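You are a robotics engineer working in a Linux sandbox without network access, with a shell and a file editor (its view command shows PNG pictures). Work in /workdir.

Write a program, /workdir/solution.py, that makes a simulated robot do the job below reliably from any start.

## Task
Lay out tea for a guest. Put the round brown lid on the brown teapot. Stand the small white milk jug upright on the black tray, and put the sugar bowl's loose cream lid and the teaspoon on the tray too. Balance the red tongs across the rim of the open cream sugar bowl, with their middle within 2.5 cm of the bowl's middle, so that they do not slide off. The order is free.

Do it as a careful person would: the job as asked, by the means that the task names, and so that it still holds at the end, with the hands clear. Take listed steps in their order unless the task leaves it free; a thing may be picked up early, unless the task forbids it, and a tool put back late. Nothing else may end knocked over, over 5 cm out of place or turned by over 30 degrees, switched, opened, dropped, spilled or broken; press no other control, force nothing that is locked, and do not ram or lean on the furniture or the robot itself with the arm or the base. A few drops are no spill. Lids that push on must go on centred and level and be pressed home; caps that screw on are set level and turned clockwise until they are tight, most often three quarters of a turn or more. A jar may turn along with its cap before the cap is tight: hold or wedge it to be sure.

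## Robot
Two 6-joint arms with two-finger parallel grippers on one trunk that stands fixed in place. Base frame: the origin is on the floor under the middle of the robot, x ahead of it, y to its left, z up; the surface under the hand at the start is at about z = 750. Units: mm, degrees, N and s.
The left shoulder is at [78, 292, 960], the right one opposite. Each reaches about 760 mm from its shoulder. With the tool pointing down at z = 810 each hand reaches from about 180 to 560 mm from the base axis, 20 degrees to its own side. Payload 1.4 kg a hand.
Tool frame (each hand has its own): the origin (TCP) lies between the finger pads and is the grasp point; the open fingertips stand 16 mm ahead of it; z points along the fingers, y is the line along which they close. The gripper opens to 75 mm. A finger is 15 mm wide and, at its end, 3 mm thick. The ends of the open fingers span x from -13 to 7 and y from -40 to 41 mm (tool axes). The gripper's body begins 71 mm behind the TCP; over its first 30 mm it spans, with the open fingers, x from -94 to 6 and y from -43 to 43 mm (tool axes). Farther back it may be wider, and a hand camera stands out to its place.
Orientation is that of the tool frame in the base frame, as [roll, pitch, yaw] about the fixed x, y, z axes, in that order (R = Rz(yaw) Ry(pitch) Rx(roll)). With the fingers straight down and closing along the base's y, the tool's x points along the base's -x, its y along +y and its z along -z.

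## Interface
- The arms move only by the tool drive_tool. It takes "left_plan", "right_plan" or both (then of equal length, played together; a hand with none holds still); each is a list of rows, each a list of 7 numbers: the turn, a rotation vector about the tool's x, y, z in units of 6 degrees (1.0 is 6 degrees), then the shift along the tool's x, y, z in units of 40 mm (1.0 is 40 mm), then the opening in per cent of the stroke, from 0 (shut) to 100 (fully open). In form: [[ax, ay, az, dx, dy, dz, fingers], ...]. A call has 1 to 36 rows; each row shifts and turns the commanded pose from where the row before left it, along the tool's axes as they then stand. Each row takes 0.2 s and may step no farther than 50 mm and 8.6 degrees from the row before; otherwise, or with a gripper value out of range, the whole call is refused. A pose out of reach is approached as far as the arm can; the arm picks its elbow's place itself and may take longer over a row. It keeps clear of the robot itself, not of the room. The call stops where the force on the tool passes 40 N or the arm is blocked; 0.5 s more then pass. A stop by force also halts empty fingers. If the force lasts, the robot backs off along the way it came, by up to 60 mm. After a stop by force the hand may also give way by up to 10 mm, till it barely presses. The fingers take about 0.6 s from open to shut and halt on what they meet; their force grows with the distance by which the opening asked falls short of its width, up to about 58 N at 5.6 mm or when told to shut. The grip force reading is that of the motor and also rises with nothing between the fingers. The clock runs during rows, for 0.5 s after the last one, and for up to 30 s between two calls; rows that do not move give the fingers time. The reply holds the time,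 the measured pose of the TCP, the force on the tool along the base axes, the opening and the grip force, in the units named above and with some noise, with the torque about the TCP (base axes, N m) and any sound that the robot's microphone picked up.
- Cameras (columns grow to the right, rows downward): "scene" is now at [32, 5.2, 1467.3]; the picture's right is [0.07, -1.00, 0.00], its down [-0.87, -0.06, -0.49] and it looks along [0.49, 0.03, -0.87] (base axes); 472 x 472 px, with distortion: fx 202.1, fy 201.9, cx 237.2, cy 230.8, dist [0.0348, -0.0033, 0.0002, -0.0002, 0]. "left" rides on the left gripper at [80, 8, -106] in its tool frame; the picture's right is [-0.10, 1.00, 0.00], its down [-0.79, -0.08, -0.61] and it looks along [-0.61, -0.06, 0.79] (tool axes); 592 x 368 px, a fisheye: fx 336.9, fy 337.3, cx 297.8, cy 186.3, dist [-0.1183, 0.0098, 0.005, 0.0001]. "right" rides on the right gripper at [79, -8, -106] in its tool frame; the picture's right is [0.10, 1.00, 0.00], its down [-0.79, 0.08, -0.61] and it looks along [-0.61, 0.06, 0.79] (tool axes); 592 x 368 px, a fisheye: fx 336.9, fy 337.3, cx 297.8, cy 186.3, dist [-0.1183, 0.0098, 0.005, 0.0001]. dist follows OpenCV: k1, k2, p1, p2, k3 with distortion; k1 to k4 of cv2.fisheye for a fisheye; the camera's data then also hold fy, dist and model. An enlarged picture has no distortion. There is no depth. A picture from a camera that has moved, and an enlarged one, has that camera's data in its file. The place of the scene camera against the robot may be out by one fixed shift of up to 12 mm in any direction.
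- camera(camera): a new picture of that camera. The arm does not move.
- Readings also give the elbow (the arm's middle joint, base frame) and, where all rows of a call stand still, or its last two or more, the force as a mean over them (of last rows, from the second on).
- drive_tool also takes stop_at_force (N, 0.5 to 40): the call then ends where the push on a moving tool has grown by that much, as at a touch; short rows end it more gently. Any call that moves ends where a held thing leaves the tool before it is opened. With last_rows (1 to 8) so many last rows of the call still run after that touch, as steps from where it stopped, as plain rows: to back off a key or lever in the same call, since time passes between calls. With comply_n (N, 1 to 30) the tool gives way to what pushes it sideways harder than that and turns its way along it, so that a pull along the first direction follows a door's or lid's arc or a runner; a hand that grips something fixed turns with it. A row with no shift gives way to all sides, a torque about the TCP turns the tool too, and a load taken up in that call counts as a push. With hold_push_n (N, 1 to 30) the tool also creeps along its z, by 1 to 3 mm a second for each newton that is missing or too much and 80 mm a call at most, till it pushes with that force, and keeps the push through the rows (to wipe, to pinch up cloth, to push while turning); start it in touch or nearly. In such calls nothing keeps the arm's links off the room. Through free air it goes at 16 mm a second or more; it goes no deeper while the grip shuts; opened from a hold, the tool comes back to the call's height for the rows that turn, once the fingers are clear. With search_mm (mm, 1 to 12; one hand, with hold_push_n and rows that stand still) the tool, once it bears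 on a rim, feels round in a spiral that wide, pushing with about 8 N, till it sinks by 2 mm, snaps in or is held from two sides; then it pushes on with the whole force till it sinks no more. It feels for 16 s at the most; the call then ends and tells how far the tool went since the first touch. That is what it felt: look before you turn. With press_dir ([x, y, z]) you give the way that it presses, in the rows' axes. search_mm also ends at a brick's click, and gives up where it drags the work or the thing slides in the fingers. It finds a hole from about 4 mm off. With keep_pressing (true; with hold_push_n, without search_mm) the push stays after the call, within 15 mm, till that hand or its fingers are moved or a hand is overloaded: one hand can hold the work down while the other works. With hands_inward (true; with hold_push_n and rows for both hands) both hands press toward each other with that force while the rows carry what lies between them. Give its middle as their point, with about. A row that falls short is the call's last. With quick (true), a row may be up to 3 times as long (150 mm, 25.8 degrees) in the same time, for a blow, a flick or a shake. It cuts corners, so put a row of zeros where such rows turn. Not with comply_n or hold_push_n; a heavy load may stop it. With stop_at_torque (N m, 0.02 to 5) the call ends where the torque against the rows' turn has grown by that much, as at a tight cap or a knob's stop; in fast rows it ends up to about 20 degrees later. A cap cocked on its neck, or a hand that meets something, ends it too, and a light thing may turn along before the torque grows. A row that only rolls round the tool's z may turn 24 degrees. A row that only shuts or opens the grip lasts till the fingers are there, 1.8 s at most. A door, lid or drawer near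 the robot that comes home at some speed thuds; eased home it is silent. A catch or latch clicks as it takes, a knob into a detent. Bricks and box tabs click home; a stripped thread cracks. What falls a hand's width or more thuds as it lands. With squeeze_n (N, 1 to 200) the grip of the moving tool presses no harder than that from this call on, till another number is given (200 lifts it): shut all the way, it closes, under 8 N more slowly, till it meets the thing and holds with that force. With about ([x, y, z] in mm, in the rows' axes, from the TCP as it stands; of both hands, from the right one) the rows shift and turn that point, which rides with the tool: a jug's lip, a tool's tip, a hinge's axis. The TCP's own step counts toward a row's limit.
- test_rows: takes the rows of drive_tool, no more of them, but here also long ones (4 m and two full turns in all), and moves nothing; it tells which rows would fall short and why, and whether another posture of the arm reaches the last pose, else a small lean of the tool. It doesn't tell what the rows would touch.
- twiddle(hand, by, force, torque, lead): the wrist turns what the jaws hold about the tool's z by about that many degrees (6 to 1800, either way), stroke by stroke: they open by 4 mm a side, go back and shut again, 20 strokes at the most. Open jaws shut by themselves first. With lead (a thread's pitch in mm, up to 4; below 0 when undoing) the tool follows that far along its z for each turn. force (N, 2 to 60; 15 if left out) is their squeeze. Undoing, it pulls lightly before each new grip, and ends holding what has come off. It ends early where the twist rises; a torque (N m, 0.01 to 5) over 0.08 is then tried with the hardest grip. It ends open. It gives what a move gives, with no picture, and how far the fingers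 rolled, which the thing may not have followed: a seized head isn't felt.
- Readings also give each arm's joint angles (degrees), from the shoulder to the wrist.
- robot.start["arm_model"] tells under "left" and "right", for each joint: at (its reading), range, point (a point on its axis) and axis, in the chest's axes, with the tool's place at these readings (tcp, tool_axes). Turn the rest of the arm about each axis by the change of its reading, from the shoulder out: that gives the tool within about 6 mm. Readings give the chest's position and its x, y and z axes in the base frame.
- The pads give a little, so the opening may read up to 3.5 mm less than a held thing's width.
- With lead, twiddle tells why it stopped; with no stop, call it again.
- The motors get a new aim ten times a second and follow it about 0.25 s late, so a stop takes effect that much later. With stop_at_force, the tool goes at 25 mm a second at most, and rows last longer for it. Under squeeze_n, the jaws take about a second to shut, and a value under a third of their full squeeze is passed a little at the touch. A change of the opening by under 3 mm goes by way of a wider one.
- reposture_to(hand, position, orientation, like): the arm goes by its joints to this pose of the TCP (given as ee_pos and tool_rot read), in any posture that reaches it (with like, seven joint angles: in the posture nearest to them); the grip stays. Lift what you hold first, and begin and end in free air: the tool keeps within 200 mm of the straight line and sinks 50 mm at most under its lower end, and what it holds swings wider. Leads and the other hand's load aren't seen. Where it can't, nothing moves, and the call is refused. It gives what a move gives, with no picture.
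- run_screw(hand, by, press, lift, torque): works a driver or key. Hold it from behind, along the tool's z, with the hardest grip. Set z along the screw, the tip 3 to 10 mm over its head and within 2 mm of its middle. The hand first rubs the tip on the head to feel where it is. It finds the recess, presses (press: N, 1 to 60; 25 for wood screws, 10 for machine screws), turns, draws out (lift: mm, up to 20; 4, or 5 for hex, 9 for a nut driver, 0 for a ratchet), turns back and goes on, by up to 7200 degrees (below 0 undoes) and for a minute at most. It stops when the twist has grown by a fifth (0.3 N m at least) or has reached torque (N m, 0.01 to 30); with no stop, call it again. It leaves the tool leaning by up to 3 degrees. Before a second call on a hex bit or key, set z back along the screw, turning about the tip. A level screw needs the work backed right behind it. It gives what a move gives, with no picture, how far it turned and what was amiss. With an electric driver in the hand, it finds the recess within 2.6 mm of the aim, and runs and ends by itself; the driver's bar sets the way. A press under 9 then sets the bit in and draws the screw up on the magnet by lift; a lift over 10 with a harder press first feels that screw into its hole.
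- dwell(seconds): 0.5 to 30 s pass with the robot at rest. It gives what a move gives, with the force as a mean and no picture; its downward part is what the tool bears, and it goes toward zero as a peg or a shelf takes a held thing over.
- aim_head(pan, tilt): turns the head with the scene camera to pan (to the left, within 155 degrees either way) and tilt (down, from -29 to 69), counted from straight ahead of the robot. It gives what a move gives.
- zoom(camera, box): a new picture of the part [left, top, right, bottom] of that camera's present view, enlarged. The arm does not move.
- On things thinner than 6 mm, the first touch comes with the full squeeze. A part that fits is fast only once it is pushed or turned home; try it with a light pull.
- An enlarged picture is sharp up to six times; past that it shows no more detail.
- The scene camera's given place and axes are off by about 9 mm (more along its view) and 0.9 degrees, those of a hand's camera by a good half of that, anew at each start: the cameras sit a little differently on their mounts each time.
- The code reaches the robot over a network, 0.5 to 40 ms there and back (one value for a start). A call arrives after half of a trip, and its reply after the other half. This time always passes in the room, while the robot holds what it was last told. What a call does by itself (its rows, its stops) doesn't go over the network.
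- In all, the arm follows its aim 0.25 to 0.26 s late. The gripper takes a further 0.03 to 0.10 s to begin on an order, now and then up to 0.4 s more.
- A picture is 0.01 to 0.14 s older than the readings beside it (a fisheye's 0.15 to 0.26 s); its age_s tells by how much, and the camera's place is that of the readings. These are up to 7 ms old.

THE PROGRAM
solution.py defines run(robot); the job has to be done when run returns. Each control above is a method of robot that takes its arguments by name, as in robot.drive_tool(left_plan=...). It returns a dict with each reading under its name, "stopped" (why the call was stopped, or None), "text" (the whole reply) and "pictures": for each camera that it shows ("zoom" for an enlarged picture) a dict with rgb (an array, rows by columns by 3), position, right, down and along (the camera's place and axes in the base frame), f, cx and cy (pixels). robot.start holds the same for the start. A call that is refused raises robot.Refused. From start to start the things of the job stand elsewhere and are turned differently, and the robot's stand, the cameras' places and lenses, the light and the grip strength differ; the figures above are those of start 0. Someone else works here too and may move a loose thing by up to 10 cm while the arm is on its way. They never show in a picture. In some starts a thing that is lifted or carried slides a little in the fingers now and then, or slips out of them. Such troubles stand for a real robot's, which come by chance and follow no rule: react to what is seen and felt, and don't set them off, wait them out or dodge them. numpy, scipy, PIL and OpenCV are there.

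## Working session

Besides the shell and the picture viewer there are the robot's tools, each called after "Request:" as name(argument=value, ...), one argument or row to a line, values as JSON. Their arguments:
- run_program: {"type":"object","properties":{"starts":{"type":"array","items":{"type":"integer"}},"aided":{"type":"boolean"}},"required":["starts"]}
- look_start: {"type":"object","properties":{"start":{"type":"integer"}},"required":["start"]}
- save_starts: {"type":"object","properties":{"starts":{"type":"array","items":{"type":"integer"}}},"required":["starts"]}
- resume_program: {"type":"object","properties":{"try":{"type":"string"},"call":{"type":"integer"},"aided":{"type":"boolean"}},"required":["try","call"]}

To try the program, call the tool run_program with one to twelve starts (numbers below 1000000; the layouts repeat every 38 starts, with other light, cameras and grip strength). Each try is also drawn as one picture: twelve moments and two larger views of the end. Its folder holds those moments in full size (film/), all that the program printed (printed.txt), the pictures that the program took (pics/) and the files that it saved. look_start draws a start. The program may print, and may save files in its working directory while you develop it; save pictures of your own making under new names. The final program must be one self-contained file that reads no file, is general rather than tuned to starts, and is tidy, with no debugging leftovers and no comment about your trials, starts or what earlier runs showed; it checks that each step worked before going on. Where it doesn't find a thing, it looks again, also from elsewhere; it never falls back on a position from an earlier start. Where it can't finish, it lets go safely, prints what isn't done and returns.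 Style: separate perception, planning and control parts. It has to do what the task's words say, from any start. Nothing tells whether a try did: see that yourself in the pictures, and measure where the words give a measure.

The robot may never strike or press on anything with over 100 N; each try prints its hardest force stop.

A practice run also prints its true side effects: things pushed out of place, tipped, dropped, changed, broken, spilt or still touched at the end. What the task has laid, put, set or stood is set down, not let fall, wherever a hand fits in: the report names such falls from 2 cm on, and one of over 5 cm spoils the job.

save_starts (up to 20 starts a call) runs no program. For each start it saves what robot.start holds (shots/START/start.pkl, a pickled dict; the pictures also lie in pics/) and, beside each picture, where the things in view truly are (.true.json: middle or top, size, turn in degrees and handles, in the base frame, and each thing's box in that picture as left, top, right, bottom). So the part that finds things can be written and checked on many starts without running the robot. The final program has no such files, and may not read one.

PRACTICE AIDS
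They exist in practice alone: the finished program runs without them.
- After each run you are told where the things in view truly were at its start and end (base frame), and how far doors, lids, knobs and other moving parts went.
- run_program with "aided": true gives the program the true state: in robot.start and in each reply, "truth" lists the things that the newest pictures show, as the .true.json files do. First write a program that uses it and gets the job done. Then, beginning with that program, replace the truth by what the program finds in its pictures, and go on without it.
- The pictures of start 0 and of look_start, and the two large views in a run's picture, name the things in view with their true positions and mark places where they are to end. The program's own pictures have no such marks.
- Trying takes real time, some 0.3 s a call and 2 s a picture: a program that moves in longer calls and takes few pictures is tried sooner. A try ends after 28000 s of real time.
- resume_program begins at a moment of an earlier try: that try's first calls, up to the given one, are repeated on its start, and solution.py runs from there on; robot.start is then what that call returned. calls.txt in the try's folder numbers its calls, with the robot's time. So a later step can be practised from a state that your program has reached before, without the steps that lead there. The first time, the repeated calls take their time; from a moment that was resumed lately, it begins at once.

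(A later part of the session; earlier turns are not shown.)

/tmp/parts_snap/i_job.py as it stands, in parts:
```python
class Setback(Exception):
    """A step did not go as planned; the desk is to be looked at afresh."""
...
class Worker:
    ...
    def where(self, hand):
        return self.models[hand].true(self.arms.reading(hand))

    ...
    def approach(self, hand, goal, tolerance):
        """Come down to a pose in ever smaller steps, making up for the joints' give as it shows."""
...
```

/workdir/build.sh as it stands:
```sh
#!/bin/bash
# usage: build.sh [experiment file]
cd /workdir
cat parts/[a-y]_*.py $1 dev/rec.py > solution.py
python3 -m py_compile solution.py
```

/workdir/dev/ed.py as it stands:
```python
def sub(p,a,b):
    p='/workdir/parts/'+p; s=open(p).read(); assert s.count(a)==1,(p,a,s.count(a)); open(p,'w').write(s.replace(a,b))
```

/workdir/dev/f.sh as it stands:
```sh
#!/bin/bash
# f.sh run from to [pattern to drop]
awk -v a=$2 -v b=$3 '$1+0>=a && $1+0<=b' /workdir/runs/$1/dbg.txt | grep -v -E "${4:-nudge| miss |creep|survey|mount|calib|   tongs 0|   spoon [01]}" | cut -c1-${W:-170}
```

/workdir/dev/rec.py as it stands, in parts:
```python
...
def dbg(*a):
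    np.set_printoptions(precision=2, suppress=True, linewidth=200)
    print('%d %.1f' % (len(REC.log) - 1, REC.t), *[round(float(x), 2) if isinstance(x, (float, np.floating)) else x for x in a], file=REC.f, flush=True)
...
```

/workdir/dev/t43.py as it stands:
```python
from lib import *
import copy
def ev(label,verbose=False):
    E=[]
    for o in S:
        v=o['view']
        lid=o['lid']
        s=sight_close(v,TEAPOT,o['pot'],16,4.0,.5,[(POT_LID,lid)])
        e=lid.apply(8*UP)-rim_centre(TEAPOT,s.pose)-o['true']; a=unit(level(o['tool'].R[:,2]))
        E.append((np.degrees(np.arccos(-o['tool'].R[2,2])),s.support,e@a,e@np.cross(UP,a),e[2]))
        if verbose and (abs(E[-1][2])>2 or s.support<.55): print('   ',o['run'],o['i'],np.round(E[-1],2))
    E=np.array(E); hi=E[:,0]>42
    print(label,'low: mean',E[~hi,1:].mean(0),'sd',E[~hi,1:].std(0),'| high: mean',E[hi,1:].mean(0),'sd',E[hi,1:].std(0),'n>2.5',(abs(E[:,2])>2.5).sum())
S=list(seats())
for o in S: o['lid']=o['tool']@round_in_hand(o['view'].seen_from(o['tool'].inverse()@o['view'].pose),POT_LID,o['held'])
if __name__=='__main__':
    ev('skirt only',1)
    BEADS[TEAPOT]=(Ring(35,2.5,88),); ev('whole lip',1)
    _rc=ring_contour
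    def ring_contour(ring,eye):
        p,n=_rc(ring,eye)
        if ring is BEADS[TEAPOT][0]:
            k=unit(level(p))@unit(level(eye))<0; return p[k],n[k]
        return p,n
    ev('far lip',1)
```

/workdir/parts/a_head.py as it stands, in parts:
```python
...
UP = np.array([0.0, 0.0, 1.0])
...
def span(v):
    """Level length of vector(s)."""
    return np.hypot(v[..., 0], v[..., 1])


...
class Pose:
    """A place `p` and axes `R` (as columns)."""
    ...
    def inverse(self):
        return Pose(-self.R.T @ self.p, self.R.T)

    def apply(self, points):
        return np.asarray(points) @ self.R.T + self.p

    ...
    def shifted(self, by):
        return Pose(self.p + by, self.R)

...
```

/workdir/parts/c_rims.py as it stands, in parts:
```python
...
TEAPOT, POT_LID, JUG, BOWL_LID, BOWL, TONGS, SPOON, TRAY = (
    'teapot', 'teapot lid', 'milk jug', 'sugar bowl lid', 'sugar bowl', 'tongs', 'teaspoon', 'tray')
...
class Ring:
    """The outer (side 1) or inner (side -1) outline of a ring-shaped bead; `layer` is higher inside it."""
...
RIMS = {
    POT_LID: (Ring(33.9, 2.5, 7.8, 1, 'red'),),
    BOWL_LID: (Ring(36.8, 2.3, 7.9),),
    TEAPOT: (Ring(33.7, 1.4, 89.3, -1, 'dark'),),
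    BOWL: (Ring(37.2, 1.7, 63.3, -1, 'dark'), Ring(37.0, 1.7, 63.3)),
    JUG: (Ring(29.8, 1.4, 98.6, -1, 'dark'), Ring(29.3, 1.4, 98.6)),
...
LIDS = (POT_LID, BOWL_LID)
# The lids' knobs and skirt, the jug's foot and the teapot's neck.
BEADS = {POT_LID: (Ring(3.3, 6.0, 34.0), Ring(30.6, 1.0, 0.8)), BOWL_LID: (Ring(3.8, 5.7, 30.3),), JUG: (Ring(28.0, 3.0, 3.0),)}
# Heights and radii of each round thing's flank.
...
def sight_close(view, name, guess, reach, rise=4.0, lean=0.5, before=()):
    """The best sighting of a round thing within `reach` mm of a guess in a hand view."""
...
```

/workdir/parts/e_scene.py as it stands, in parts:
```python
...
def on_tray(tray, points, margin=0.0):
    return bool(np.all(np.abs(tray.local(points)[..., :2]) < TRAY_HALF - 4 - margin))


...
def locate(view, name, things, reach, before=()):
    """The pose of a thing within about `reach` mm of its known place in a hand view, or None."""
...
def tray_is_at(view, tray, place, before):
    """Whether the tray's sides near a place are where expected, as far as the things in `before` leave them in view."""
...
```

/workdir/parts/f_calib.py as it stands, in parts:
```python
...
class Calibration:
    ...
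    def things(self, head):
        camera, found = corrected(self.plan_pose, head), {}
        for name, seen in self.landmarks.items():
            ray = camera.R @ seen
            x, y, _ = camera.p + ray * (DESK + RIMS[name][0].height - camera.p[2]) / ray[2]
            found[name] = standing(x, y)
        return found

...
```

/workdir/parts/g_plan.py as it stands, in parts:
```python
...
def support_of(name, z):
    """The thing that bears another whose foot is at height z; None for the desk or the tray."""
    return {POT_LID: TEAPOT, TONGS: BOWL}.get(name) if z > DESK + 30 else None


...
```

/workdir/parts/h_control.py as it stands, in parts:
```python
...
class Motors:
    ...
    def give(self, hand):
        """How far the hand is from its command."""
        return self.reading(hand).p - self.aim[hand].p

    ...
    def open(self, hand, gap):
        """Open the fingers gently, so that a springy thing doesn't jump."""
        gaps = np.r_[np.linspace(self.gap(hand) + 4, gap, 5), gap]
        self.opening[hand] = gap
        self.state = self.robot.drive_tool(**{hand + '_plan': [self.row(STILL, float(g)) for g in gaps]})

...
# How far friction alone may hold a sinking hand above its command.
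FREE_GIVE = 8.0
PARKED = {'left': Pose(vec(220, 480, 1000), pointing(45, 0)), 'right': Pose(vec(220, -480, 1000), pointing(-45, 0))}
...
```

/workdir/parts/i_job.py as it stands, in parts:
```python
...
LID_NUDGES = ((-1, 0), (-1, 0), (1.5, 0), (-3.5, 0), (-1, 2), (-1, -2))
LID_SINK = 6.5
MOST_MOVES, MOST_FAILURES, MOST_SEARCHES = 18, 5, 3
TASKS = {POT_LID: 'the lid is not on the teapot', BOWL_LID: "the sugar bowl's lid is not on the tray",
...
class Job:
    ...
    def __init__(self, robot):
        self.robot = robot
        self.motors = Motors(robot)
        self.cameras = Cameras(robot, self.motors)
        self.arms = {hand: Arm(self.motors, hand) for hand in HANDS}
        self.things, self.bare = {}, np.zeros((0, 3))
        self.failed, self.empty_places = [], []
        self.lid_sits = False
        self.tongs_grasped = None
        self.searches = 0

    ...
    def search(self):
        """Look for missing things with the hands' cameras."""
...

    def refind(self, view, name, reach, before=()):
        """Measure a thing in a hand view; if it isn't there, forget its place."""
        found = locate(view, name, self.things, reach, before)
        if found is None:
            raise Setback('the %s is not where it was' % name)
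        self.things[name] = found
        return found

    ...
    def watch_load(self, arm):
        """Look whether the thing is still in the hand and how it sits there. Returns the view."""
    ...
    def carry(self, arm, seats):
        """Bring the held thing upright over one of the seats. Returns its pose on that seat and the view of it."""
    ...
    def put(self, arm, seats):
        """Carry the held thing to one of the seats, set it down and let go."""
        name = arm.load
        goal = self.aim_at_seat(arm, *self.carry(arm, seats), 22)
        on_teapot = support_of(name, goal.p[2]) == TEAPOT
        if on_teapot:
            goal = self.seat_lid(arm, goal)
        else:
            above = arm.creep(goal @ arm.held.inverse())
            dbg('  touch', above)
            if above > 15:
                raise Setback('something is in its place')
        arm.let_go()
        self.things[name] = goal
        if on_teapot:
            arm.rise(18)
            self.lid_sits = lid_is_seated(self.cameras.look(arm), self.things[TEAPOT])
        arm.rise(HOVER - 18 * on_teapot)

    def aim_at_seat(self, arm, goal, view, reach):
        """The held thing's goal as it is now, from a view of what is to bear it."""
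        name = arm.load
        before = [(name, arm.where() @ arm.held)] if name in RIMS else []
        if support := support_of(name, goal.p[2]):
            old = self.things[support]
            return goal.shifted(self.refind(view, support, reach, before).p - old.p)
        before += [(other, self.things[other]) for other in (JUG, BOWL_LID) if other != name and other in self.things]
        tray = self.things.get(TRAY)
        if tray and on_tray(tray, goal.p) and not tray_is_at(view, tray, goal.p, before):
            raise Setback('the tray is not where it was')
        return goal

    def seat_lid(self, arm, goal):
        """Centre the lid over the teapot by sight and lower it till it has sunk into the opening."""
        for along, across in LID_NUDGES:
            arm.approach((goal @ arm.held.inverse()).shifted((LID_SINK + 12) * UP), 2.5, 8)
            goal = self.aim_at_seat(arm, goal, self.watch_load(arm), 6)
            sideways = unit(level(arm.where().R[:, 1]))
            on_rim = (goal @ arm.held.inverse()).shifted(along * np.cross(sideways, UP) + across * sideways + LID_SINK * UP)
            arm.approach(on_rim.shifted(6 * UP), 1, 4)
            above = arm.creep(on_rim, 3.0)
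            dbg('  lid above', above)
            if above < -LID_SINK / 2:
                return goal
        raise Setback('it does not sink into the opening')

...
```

```bash
cd /workdir/dev; python3 - <<'E'
from ed import sub
sub('c_rims.py',"""# The lids' knobs and skirt, the jug's foot and the teapot's neck.
BEADS = {POT_LID: (Ring(3.3, 6.0, 34.0), Ring(30.6, 1.0, 0.8)),""","""# The lids' knobs, the teapot lid's skirt and the jug's foot.
BEADS = {POT_LID: (Ring(3.3, 6.0, 34.0), Ring(29.6, 1.0, 0.3)),""")
sub('i_job.py',"""        name = arm.load
        goal = self.aim_at_seat(arm, *self.carry(arm, seats), 22)
        on_teapot = support_of(name, goal.p[2]) == TEAPOT
        if on_teapot:
            goal = self.seat_lid(arm, goal)
        else:
            above""","""        name = arm.load
        goal, view = self.carry(arm, seats)
        on_teapot = support_of(name, goal.p[2]) == TEAPOT
        if on_teapot:
            goal = self.seat_lid(arm, goal)
        else:
            goal = self.aim_at_seat(arm, goal, view)
            above""")
sub('i_job.py',"""    def aim_at_seat(self, arm, goal, view, reach):
        \"\"\"The held thing's goal as it is now, from a view of what is to bear it.\"\"\"
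        name = arm.load
        before = [(name, arm.where() @ arm.held)] if name in RIMS else []
        if support := support_of(name, goal.p[2]):
            old = self.things[support]
            return goal.shifted(self.refind(view, support, reach, before).p - old.p)
        before += [(other, self.things[other]) for other in (JUG, BOWL_LID) if other != name and other in self.things]
        tray = self.things.get(TRAY)
        if tray and on_tray(tray, goal.p) and not tray_is_at(view, tray, goal.p, before):
            raise Setback('the tray is not where it was')
        return goal
""","""    def aim_at_seat(self, arm, goal, view, reach=22):
        \"\"\"The held thing's goal as it is now, from a view of what is to bear it.\"\"\"
        name, tray = arm.load, self.things.get(TRAY)
        before = [(name, arm.where() @ arm.held)] if name in RIMS else []
        if support := support_of(name, goal.p[2]):
            old = self.things[support]
            if found := locate(view, support, self.things, reach, before):
                self.things[support] = found
                return goal.shifted(found.p - old.p)
            self.doubt(support)
        elif tray and on_tray(tray, goal.p):
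            before += [(other, self.things[other]) for other in (JUG, BOWL_LID) if other != name and other in self.things]
            if not tray_is_at(view, tray, goal.p, before):
                self.doubt(TRAY)
        return goal

    def doubt(self, support):
        \"\"\"Give up the move, unless the head has seen the support again at a place where a hand missed it before.\"\"\"
        place = self.things[support].p
        if not any(span(place - other) < 15 for other in self.doubted):
            self.doubted.append(place)
            raise Setback('the %s is not where it was' % support)
""")
sub('i_job.py',"""        for along, across in LID_NUDGES:
            arm.approach((goal @ arm.held.inverse()).shifted((LID_SINK + 12) * UP), 2.5, 8)
            goal = self.aim_at_seat(arm, goal, self.watch_load(arm), 6)
""","""        reach = 22
        for along, across in LID_NUDGES:
            for _ in range(3):
                arm.approach((goal @ arm.held.inverse()).shifted((LID_SINK + 12) * UP), 2.5, 8)
                expected, goal, reach = goal, self.aim_at_seat(arm, goal, self.watch_load(arm), reach), 8
                if np.linalg.norm(goal.p - expected.p) < 6:
                    break
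""")
sub('i_job.py',"self.failed, self.empty_places = [], []","self.failed, self.empty_places, self.doubted = [], [], []")
sub('i_job.py',"""    def refind(self, view, name, reach, before=()):
        \"\"\"Measure a thing in a hand view; if it isn't there, forget its place.\"\"\"
        found = locate(view, name, self.things, reach, before)""","""    def refind(self, view, name, reach):
        \"\"\"Measure a thing in a hand view.\"\"\"
        found = locate(view, name, self.things, reach)""")
sub('i_job.py',"MOST_MOVES, MOST_FAILURES, MOST_SEARCHES = 18, 5, 3","MOST_MOVES, MOST_FAILURES, MOST_SEARCHES = 22, 7, 3")
E
cat > t46.py <<'E'
from t43 import *
rng=np.random.default_rng(0); bad=0;n=0
for o in S:
    if o['true'][2]-2.7>28: continue
    v=o['view']; lid=o['lid']; pot=Pose(lid.apply(8*UP)-o['true']-89.3*UP,o['pot'].R); R=[]
    for k in range(3):
        g=pot.shifted(rng.uniform(-1,1,3)*[16,16,8])
        s=sight_close(v,TEAPOT,g,22,4.0,.5,[(POT_LID,lid)]); e=np.linalg.norm(s.pose.p-pot.p); R.append((e,s.support)); n+=1; bad+=e>4
    if max(r[0] for r in R)>4: print(o['run'],o['i'],np.round(R,2).tolist())
print(bad,n)
E
time python3 t46.py; W=150 ./f.sh 020_start31 1 999 | grep -n -B12 -A3 'in its place'
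```

```text
018_start19 141 [[21.21, 0.5], [3.96, 0.68], [1.75, 0.67]]
018_start25 149 [[1.33, 0.8], [9.34, 0.82], [9.05, 0.83]]
020_start31 75 [[6.04, 0.79], [1.6, 0.76], [1.62, 0.76]]
020_start33 85 [[2.51, 0.67], [10.58, 0.71], [10.84, 0.7]]
6 93
64-160        TRUE teaspoon [474.  77. 782.   5.] 80.0 
65-162 149.9 carry 3.67 [ 378.11 -202.7   755.  ] 17.15
66-163        TRUE teaspoon [ 377. -207.  801.    5.] 121.0 
67-165 156.7   tray 3 2
68-165 156.7   tray 10 10
69-165 156.7   tray 0 0
70-165 156.7   tray 3 3
71-166        TRUE teaspoon [ 377. -207.  797.    5.] 121.0 
72-167        TRUE teaspoon [ 377. -207.  793.    5.] 121.0 
73-168        TRUE teaspoon [ 376. -207.  781.    5.] 122.0 
74-170        TRUE teaspoon [ 377. -209.  782.    5.] 122.0 
75-171 161.4   touch 21.84
76:171 161.4 SETBACK something is in its place
77-172        TRUE teaspoon [ 376. -208.  779.    5.] 122.0 
78-173        TRUE teaspoon [ 378. -210.  788.    4.] 122.0 
79-175        TRUE teaspoon [ 376. -207.  787.    5.] 122.0 
real	0m28.636s
user	0m26.553s
sys	0m2.208s
```

```bash
cd /workdir/dev; W=150 ./f.sh 020_start31 165 200 'survey|tray' | head -50; echo; W=150 ./f.sh 020_start36 1 999 | grep -B8 -A2 'SETBACK'
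```

```text
165 156.7     nudge [ -0.59  -0.34 -42.01] [0.69 0.18 4.46] 4.0 [-4.1, 7.9, -0.5]
166        TRUE teaspoon [ 377. -207.  797.    5.] 121.0 
166 157.4     nudge [ -0.49  -0.74 -37.51] [1.01 0.82 3.96] 4.0 [-5.0, 8.7, -0.4]
167        TRUE teaspoon [ 377. -207.  793.    5.] 121.0 
167 158.2     nudge [ -0.39  -0.84 -33.91] [1.25 1.44 4.36] 4.0 [-3.4, 6.2, 0.9]
168        TRUE teaspoon [ 376. -207.  781.    5.] 122.0 
168 159.1     nudge [  0.31  -0.24 -23.31] [ 0.82  1.43 -2.24] 4.0 [6.9, -9.9, 0.1]
169 159.9     nudge [  0.31   0.36 -22.01] [0.61 1.   0.46] 4.0 [-5.7, 10.0, -1.0]
170        TRUE teaspoon [ 377. -209.  782.    5.] 122.0 
170 160.6     nudge [ -0.69   1.46 -22.71] [ 1.39 -0.34  5.16] 4.0 [2.1, -1.3, 1.1]
171 161.4   touch 21.84
171 161.4 SETBACK something is in its place
171 161.4     nudge [-0.04  0.06 12.  ] [ 3.09 -1.14  8.46] -7.0 [5.4, -6.1, 0.5]
172        TRUE teaspoon [ 376. -208.  779.    5.] 122.0 
172 162.1     nudge [ 2.06 -1.54 13.8 ] [ 1.02  0.41 -0.34] -7.0 [-2.6, 3.8, 0.3]
173        TRUE teaspoon [ 378. -210.  788.    4.] 122.0 
173 162.9     nudge [0.46 0.76 4.8 ] [ 1.17 -0.81  1.66] -3.84 [3.6, -6.0, 0.1]
174 163.6     nudge [ 0.56 -0.24  5.7 ] [ 0.75 -0.34 -3.08] -4.56 [1.8, -2.4, 0.4]
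175        TRUE teaspoon [ 376. -207.  787.    5.] 122.0 
175 164.3     nudge [ 1.56 -2.84  5.6 ] [-0.65  2.43 -7.54] -4.48 [0.8, -1.3, -1.9]
176        TRUE teaspoon [ 378. -211.  792.    4.] 122.0 
177 165.7 carry 4.48 [471.11  89.11 750.  ] 58.45
178        TRUE teaspoon [471.  76. 794.   5.] 161.0 
180 173.9     nudge [  1.55   2.39 -37.25] [-1.42 -2.46  2.44] 4.0 [-4.1, 2.3, 0.4]
181        TRUE teaspoon [471.  78. 789.   5.] 162.0 
181 174.6     nudge [  1.75   0.39 -31.85] [-2.71 -2.13  1.04] 4.0 [0.8, -2.5, -0.8]
182        TRUE teaspoon [472.  79. 786.   5.] 162.0 
182 175.3     nudge [  0.55  -0.81 -28.75] [-2.74 -1.21  1.94] 4.0 [-2.9, 0.9, 1.2]
183        TRUE teaspoon [473.  80. 781.   5.] 162.0 
183 176.1     nudge [ -0.25  -1.11 -24.05] [-2.33 -0.34  1.24] 4.0 [-3.6, 0.1, 1.4]
184        TRUE teaspoon [477.  78. 780.   5.] 162.0 
184 176.8     nudge [ -3.75   0.29 -22.65] [ 1.35 -0.96  3.84] 4.0 [-1.1, -1.7, 1.8]
185        TRUE teaspoon [476.  79. 778.   5.] 162.0 
185 177.5     nudge [ -2.75   1.09 -20.35] [ 2.97 -1.96  5.54] 4.0 [-2.1, 0.7, 3.0]
186        TRUE teaspoon [473.  80. 773.   5.] 162.0 
186 178.2     nudge [  0.65  -0.71 -16.05] [ 1.49 -0.93  5.24] 4.0 [0.2, -0.1, 1.7]
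187        TRUE teaspoon [471.  82. 767.   5.] 162.0 
187 178.9     nudge [  2.85  -1.61 -10.15] [-1.16  0.47  3.34] 4.0 [-1.4, 0.6, 0.8]
188        TRUE teaspoon [471.  81. 761.   5.] 162.0 
188 179.7     nudge [ 1.85 -1.11 -4.45] [-2.16  1.1   1.64] 4.0 [0.7, -0.6, 0.3]
189        TRUE teaspoon [475.  79. 759.   5.] 162.0 
189 180.4     nudge [-1.25  0.29 -1.85] [-0.36  0.48  3.04] 4.0 [2.0, -1.6, 1.2]
190        TRUE teaspoon [477.  78. 758.   5.] 162.0 
190 181.1     nudge [-3.25  1.79 -0.65] [ 2.51 -1.23  5.84] 4.0 [0.3, 0.1, 1.3]
191 181.8   touch -0.06
192        TRUE teaspoon [475.  79. 759.   5.] 162.0 
193        TRUE teaspoon [476.  79. 757.   5.] 162.0 
193 184.8     nudge [-0.11  0.06 23.82] [ 0.1 -0.1  3.4] -7.0 [-2.4, 1.9, 2.0]
194 185.6     nudge [ 1.89 -1.24 24.02] [-1.82  1.16 -3.8 ] -7.0 [0.9, 0.1, -1.5]
195 186.3     nudge [ 2.69 -1.64 23.12] [-3.94  2.42 -9.9 ] -7.0 [0.4, 0.0, -2.7]

171        TRUE sugar bowl lid [ 469. -107.  774.    2.] 96.0 
171 163.5   touch 1.42
172        TRUE sugar bowl lid [ 467. -105.  774.    2.] 96.0 
173        TRUE sugar bowl lid [ 467. -105.  773.    0.] 96.0 
189 177.1 MOVE teaspoon right 2.99 True 10.0 [331.81  49.51 767.85] [ 484.62 -218.67  755.  ]
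194        TRUE teaspoon [341.  70. 757.  17.] -73.0 
195        TRUE teaspoon [402. 117. 757.  18.] -82.0 
197 194.7   locate teaspoon 0.28 [-17.33 -17.78   0.  ] -3.93
197 194.7 SETBACK the teaspoon is not where it was
213 204.8 MOVE teaspoon right 4.12 True 20.0 [412.44 100.41 767.4 ] [ 484.62 -218.67  755.  ]
220 220.9   locate teaspoon 0.77 [0.22 1.11 0.  ] 0.0
222 222.4 SETBACK the right hand could not get there
239 233.6 MOVE teaspoon right 5.37 True 30.0 [410.8  106.76 766.66] [ 484.62 -218.67  755.  ]
248 251.3   locate teaspoon 0.73 [-1.56  0.    0.  ] -0.36
```

```bash
cd /workdir/dev; W=150 ./f.sh 020_start36 213 224 'survey|tray'; echo; W=150 ./f.sh 020_start11 130 330 | grep -v -E 'held|   tray' | head -70
```

```text
213 204.8   tongs 0.94
213 204.8   spoon 0.94
213 204.8 MOVE teaspoon right 4.12 True 20.0 [412.44 100.41 767.4 ] [ 484.62 -218.67  755.  ]
214 216.2     nudge [ -0.19   1.49 -78.14] [ 0.47 -1.18  3.14] 15.0 [-7.2, -8.3, -2.2]
215 217.2     nudge [  2.51   2.59 -53.64] [-2.1  -3.32 -6.36] 15.0 [-7.3, -7.8, -1.9]
216 218.1     nudge [ -0.29  -0.81 -39.34] [-1.05 -1.73 -5.66] 15.0 [4.1, 3.7, -0.8]
217 219.0     nudge [  0.31  -0.11 -22.54] [-1.45 -1.86 -7.46] 15.0 [6.7, 7.3, 0.1]
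220 220.9   locate teaspoon 0.77 [0.22 1.11 0.  ] 0.0
220 220.9     nudge [  1.11   6.49 -30.91] [-2.77 -2.99 -9.06] 10.0 [5.0, 6.1, 0.8]
221 221.7     nudge [ -1.39   1.69 -31.31] [-1.05 -2.73  1.34] 10.0 [-4.0, -5.0, 0.1]
222 222.4 SETBACK the right hand could not get there
222 222.4     nudge [-0.09 -0.1  24.04] [2.02 0.99 8.34] -7.0 [-1.6, -3.3, 1.7]
223 223.2     nudge [ 1.71  1.9  23.94] [ 0.29 -0.93  1.44] -7.0 [-5.1, -5.7, -0.3]
224 224.0     nudge [-0.89 -0.2  13.94] [ 1.69 -0.16  4.44] -7.0 [-9.2, -11.1, -0.9]

131 127.9 pad at [ 0.51  0.32 11.32] 750.68
132 130.0 gap 18.9
134        TRUE sugar bowl lid [550.  86. 768.   0.] 95.0 
135        TRUE sugar bowl lid [547.  88. 769.   1.] 95.0 
136        TRUE sugar bowl lid [547.  87. 773.   1.] 95.0 
137        TRUE sugar bowl lid [549.  86. 780.   1.] 95.0 
138        TRUE sugar bowl lid [552.  85. 791.   0.] 95.0 
140        TRUE sugar bowl lid [551.  85. 793.   1.] 95.0 
141 136.3 carry 4.02 [ 271.05 -243.54  755.  ] 58.8
142        TRUE sugar bowl lid [ 265. -240.  808.    1.] 79.0 
145        TRUE sugar bowl lid [ 265. -241.  805.    2.] 79.0 
146        TRUE sugar bowl lid [ 265. -241.  801.    2.] 79.0 
147        TRUE sugar bowl lid [ 265. -241.  799.    2.] 79.0 
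148        TRUE sugar bowl lid [ 266. -243.  796.    2.] 79.0 
149        TRUE sugar bowl lid [ 265. -241.  789.    2.] 79.0 
150        TRUE sugar bowl lid [ 265. -242.  787.    2.] 79.0 
151        TRUE sugar bowl lid [ 266. -243.  785.    1.] 79.0 
152        TRUE sugar bowl lid [ 265. -241.  779.    2.] 79.0 
153        TRUE sugar bowl lid [ 265. -241.  776.    2.] 79.0 
154        TRUE sugar bowl lid [ 265. -242.  774.    1.] 79.0 
156        TRUE sugar bowl lid [ 266. -244.  774.    1.] 79.0 
157        TRUE sugar bowl lid [ 267. -246.  773.    1.] 79.0 
157 154.3   touch 9.16
158        TRUE sugar bowl lid [ 266. -244.  774.    2.] 79.0 
159        TRUE sugar bowl lid [ 266. -244.  773.    0.] 79.0 
175 168.9 MOVE teaspoon right 4.74 True 20.0 [260.25  40.56 767.4 ] [ 324.   -324.24  755.  ]
183 185.7   locate teaspoon 0.77 [-2.44  3.56  0.  ] 0.0
189 190.0   locate teaspoon 0.76 [-1.33  1.78  0.  ] 0.0
197 196.0 pad at [-7.72  0.03 13.74] 752.45
198        TRUE teaspoon [248.  48. 758.  22.] -56.0 
198 198.5 gap 5.1
199        TRUE teaspoon [247.  46. 758.  22.] -56.0 
200        TRUE teaspoon [246.  46. 762.  21.] -56.0 
201        TRUE teaspoon [247.  47. 769.  22.] -56.0 
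202        TRUE teaspoon [248.  49. 778.  22.] -56.0 
203        TRUE teaspoon [247.  49. 785.  22.] -56.0 
205 203.3 carry 2.96 [ 324.   -324.24  755.  ] 12.21
206        TRUE teaspoon [269.  10. 757.  18.] -55.0 
206 205.5 SETBACK the teaspoon is not in the hand (0 mm between the fingers)
222 215.7 MOVE teaspoon right 3.68 True 5.0 [277.57  10.8  767.96] [ 305.74 -344.    755.  ]
230 233.3   locate teaspoon 1.03 [-2.22  4.89  0.  ] 1.43
235 236.6   locate teaspoon 1.03 [-0.67  0.44  0.  ] 0.14
243 242.9 pad at [ 0.82 -0.14 11.33] 751.63
244        TRUE teaspoon [270.  11. 757.  15.] -53.0 
244 245.4 gap 5.7
245        TRUE teaspoon [268.   8. 758.  14.] -53.0 
246        TRUE teaspoon [269.   9. 762.  14.] -53.0 
247        TRUE teaspoon [270.  11. 769.  15.] -53.0 
248        TRUE teaspoon [270.  11. 775.  14.] -53.0 
249        TRUE teaspoon [270.  11. 780.  14.] -53.0 
250        TRUE teaspoon [271.  13. 787.  15.] -53.0 
252 250.9 carry 3.0 [ 305.74 -344.    755.  ] 12.03
253        TRUE teaspoon [ 299. -339.  802.   14.] 172.0 
256        TRUE teaspoon [ 298. -342.  798.   14.] 171.0 
257        TRUE teaspoon [ 298. -344.  796.   14.] 171.0 
258        TRUE teaspoon [ 298. -345.  793.   14.] 171.0 
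259        TRUE teaspoon [ 298. -345.  789.   14.] 171.0 
260        TRUE teaspoon [ 295. -344.  784.   14.] 171.0 
261        TRUE teaspoon [ 297. -345.  780.   14.] 171.0 
262        TRUE teaspoon [ 300. -345.  777.   15.] 171.0 
263        TRUE teaspoon [ 298. -345.  773.   15.] 171.0 
264        TRUE teaspoon [ 298. -345.  769.   15.] 171.0 
265        TRUE teaspoon [ 298. -345.  764.   15.] 171.0 
267        TRUE teaspoon [ 298. -345.  762.   15.] 171.0 
267 266.6   touch -5.81
269        TRUE sugar bowl lid [ 266. -249.  773.    0.] 79.0 
269        TRUE teaspoon [ 298. -349.  762.    0.] 174.0 
284 276.6 MOVE milk jug right 5.3 True 30.0 [550.69 -52.89 836.66] [ 321.15 -430.4   755.  ]
287 288.5   locate milk jug 0.72 [-0.97 -0.46 -1.29] [-0.01  0.01]
294 293.6   locate milk jug 0.69 [-1.81 -1.97  2.86] [-0.03  0.01]
```

```bash
cd /workdir/dev; cat > t47.py <<'E'
import re,glob,numpy as np,sys
G=[]
for f in sorted(glob.glob('/workdir/runs/0[12][0-9]_*/dbg.txt')):
    if int(f.split('/')[3][:3])<18: continue
    for l in open(f):
        m=re.search(r'nudge \[(.*?)\] \[(.*?)\] (\S+) \[(.*?)\]',l)
        if m:
            miss=np.array(m[1].split(),float); give=np.array(m[2].split(),float); down=float(m[3]); F=eval(m[4])
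            if down>0: G.append((-miss[2],give[2],F[2],np.hypot(*give[:2])))
G=np.array(G)
for lo,hi in ((8,12),(12,16),(16,25),(25,200)):
    g=G[(G[:,0]>lo)&(G[:,0]<=hi)]; print(lo,hi,len(g),'give',np.percentile(g[:,1],[1,50,90,99,100]).round(1),'Fz',np.percentile(g[:,2],[1,50,90,99,100]).round(1),'lat',np.percentile(g[:,3],[50,90,99,100]).round(1))
E
python3 t47.py
```

```text
8 12 290 give [-7.2  4.3  8.2 10.7 14.3] Fz [-2.   1.3  2.5  3.6  4.1] lat [ 2.4  5.1  8.7 11.4]
12 16 252 give [-10.    4.1   8.    9.6  11.2] Fz [-2.   1.2  2.3  3.1  4. ] lat [ 2.5  5.   8.8 10.1]
16 25 575 give [-8.5  4.1  8.  10.3 12.2] Fz [-2.2  1.2  2.3  3.2  3.8] lat [ 2.5  5.   8.6 11.1]
25 200 867 give [-12.7   3.2   7.1  10.   11.8] Fz [-2.9  0.7  2.2  3.1  3.8] lat [ 2.5  6.7  9.8 14. ]
```

```bash
cd /workdir/dev; python3 - <<'E'
from ed import sub
sub('h_control.py',"FREE_GIVE = 8.0","FREE_GIVE = 12.0")
E
cd ..; ./build.sh
```

```text
(no output)
```

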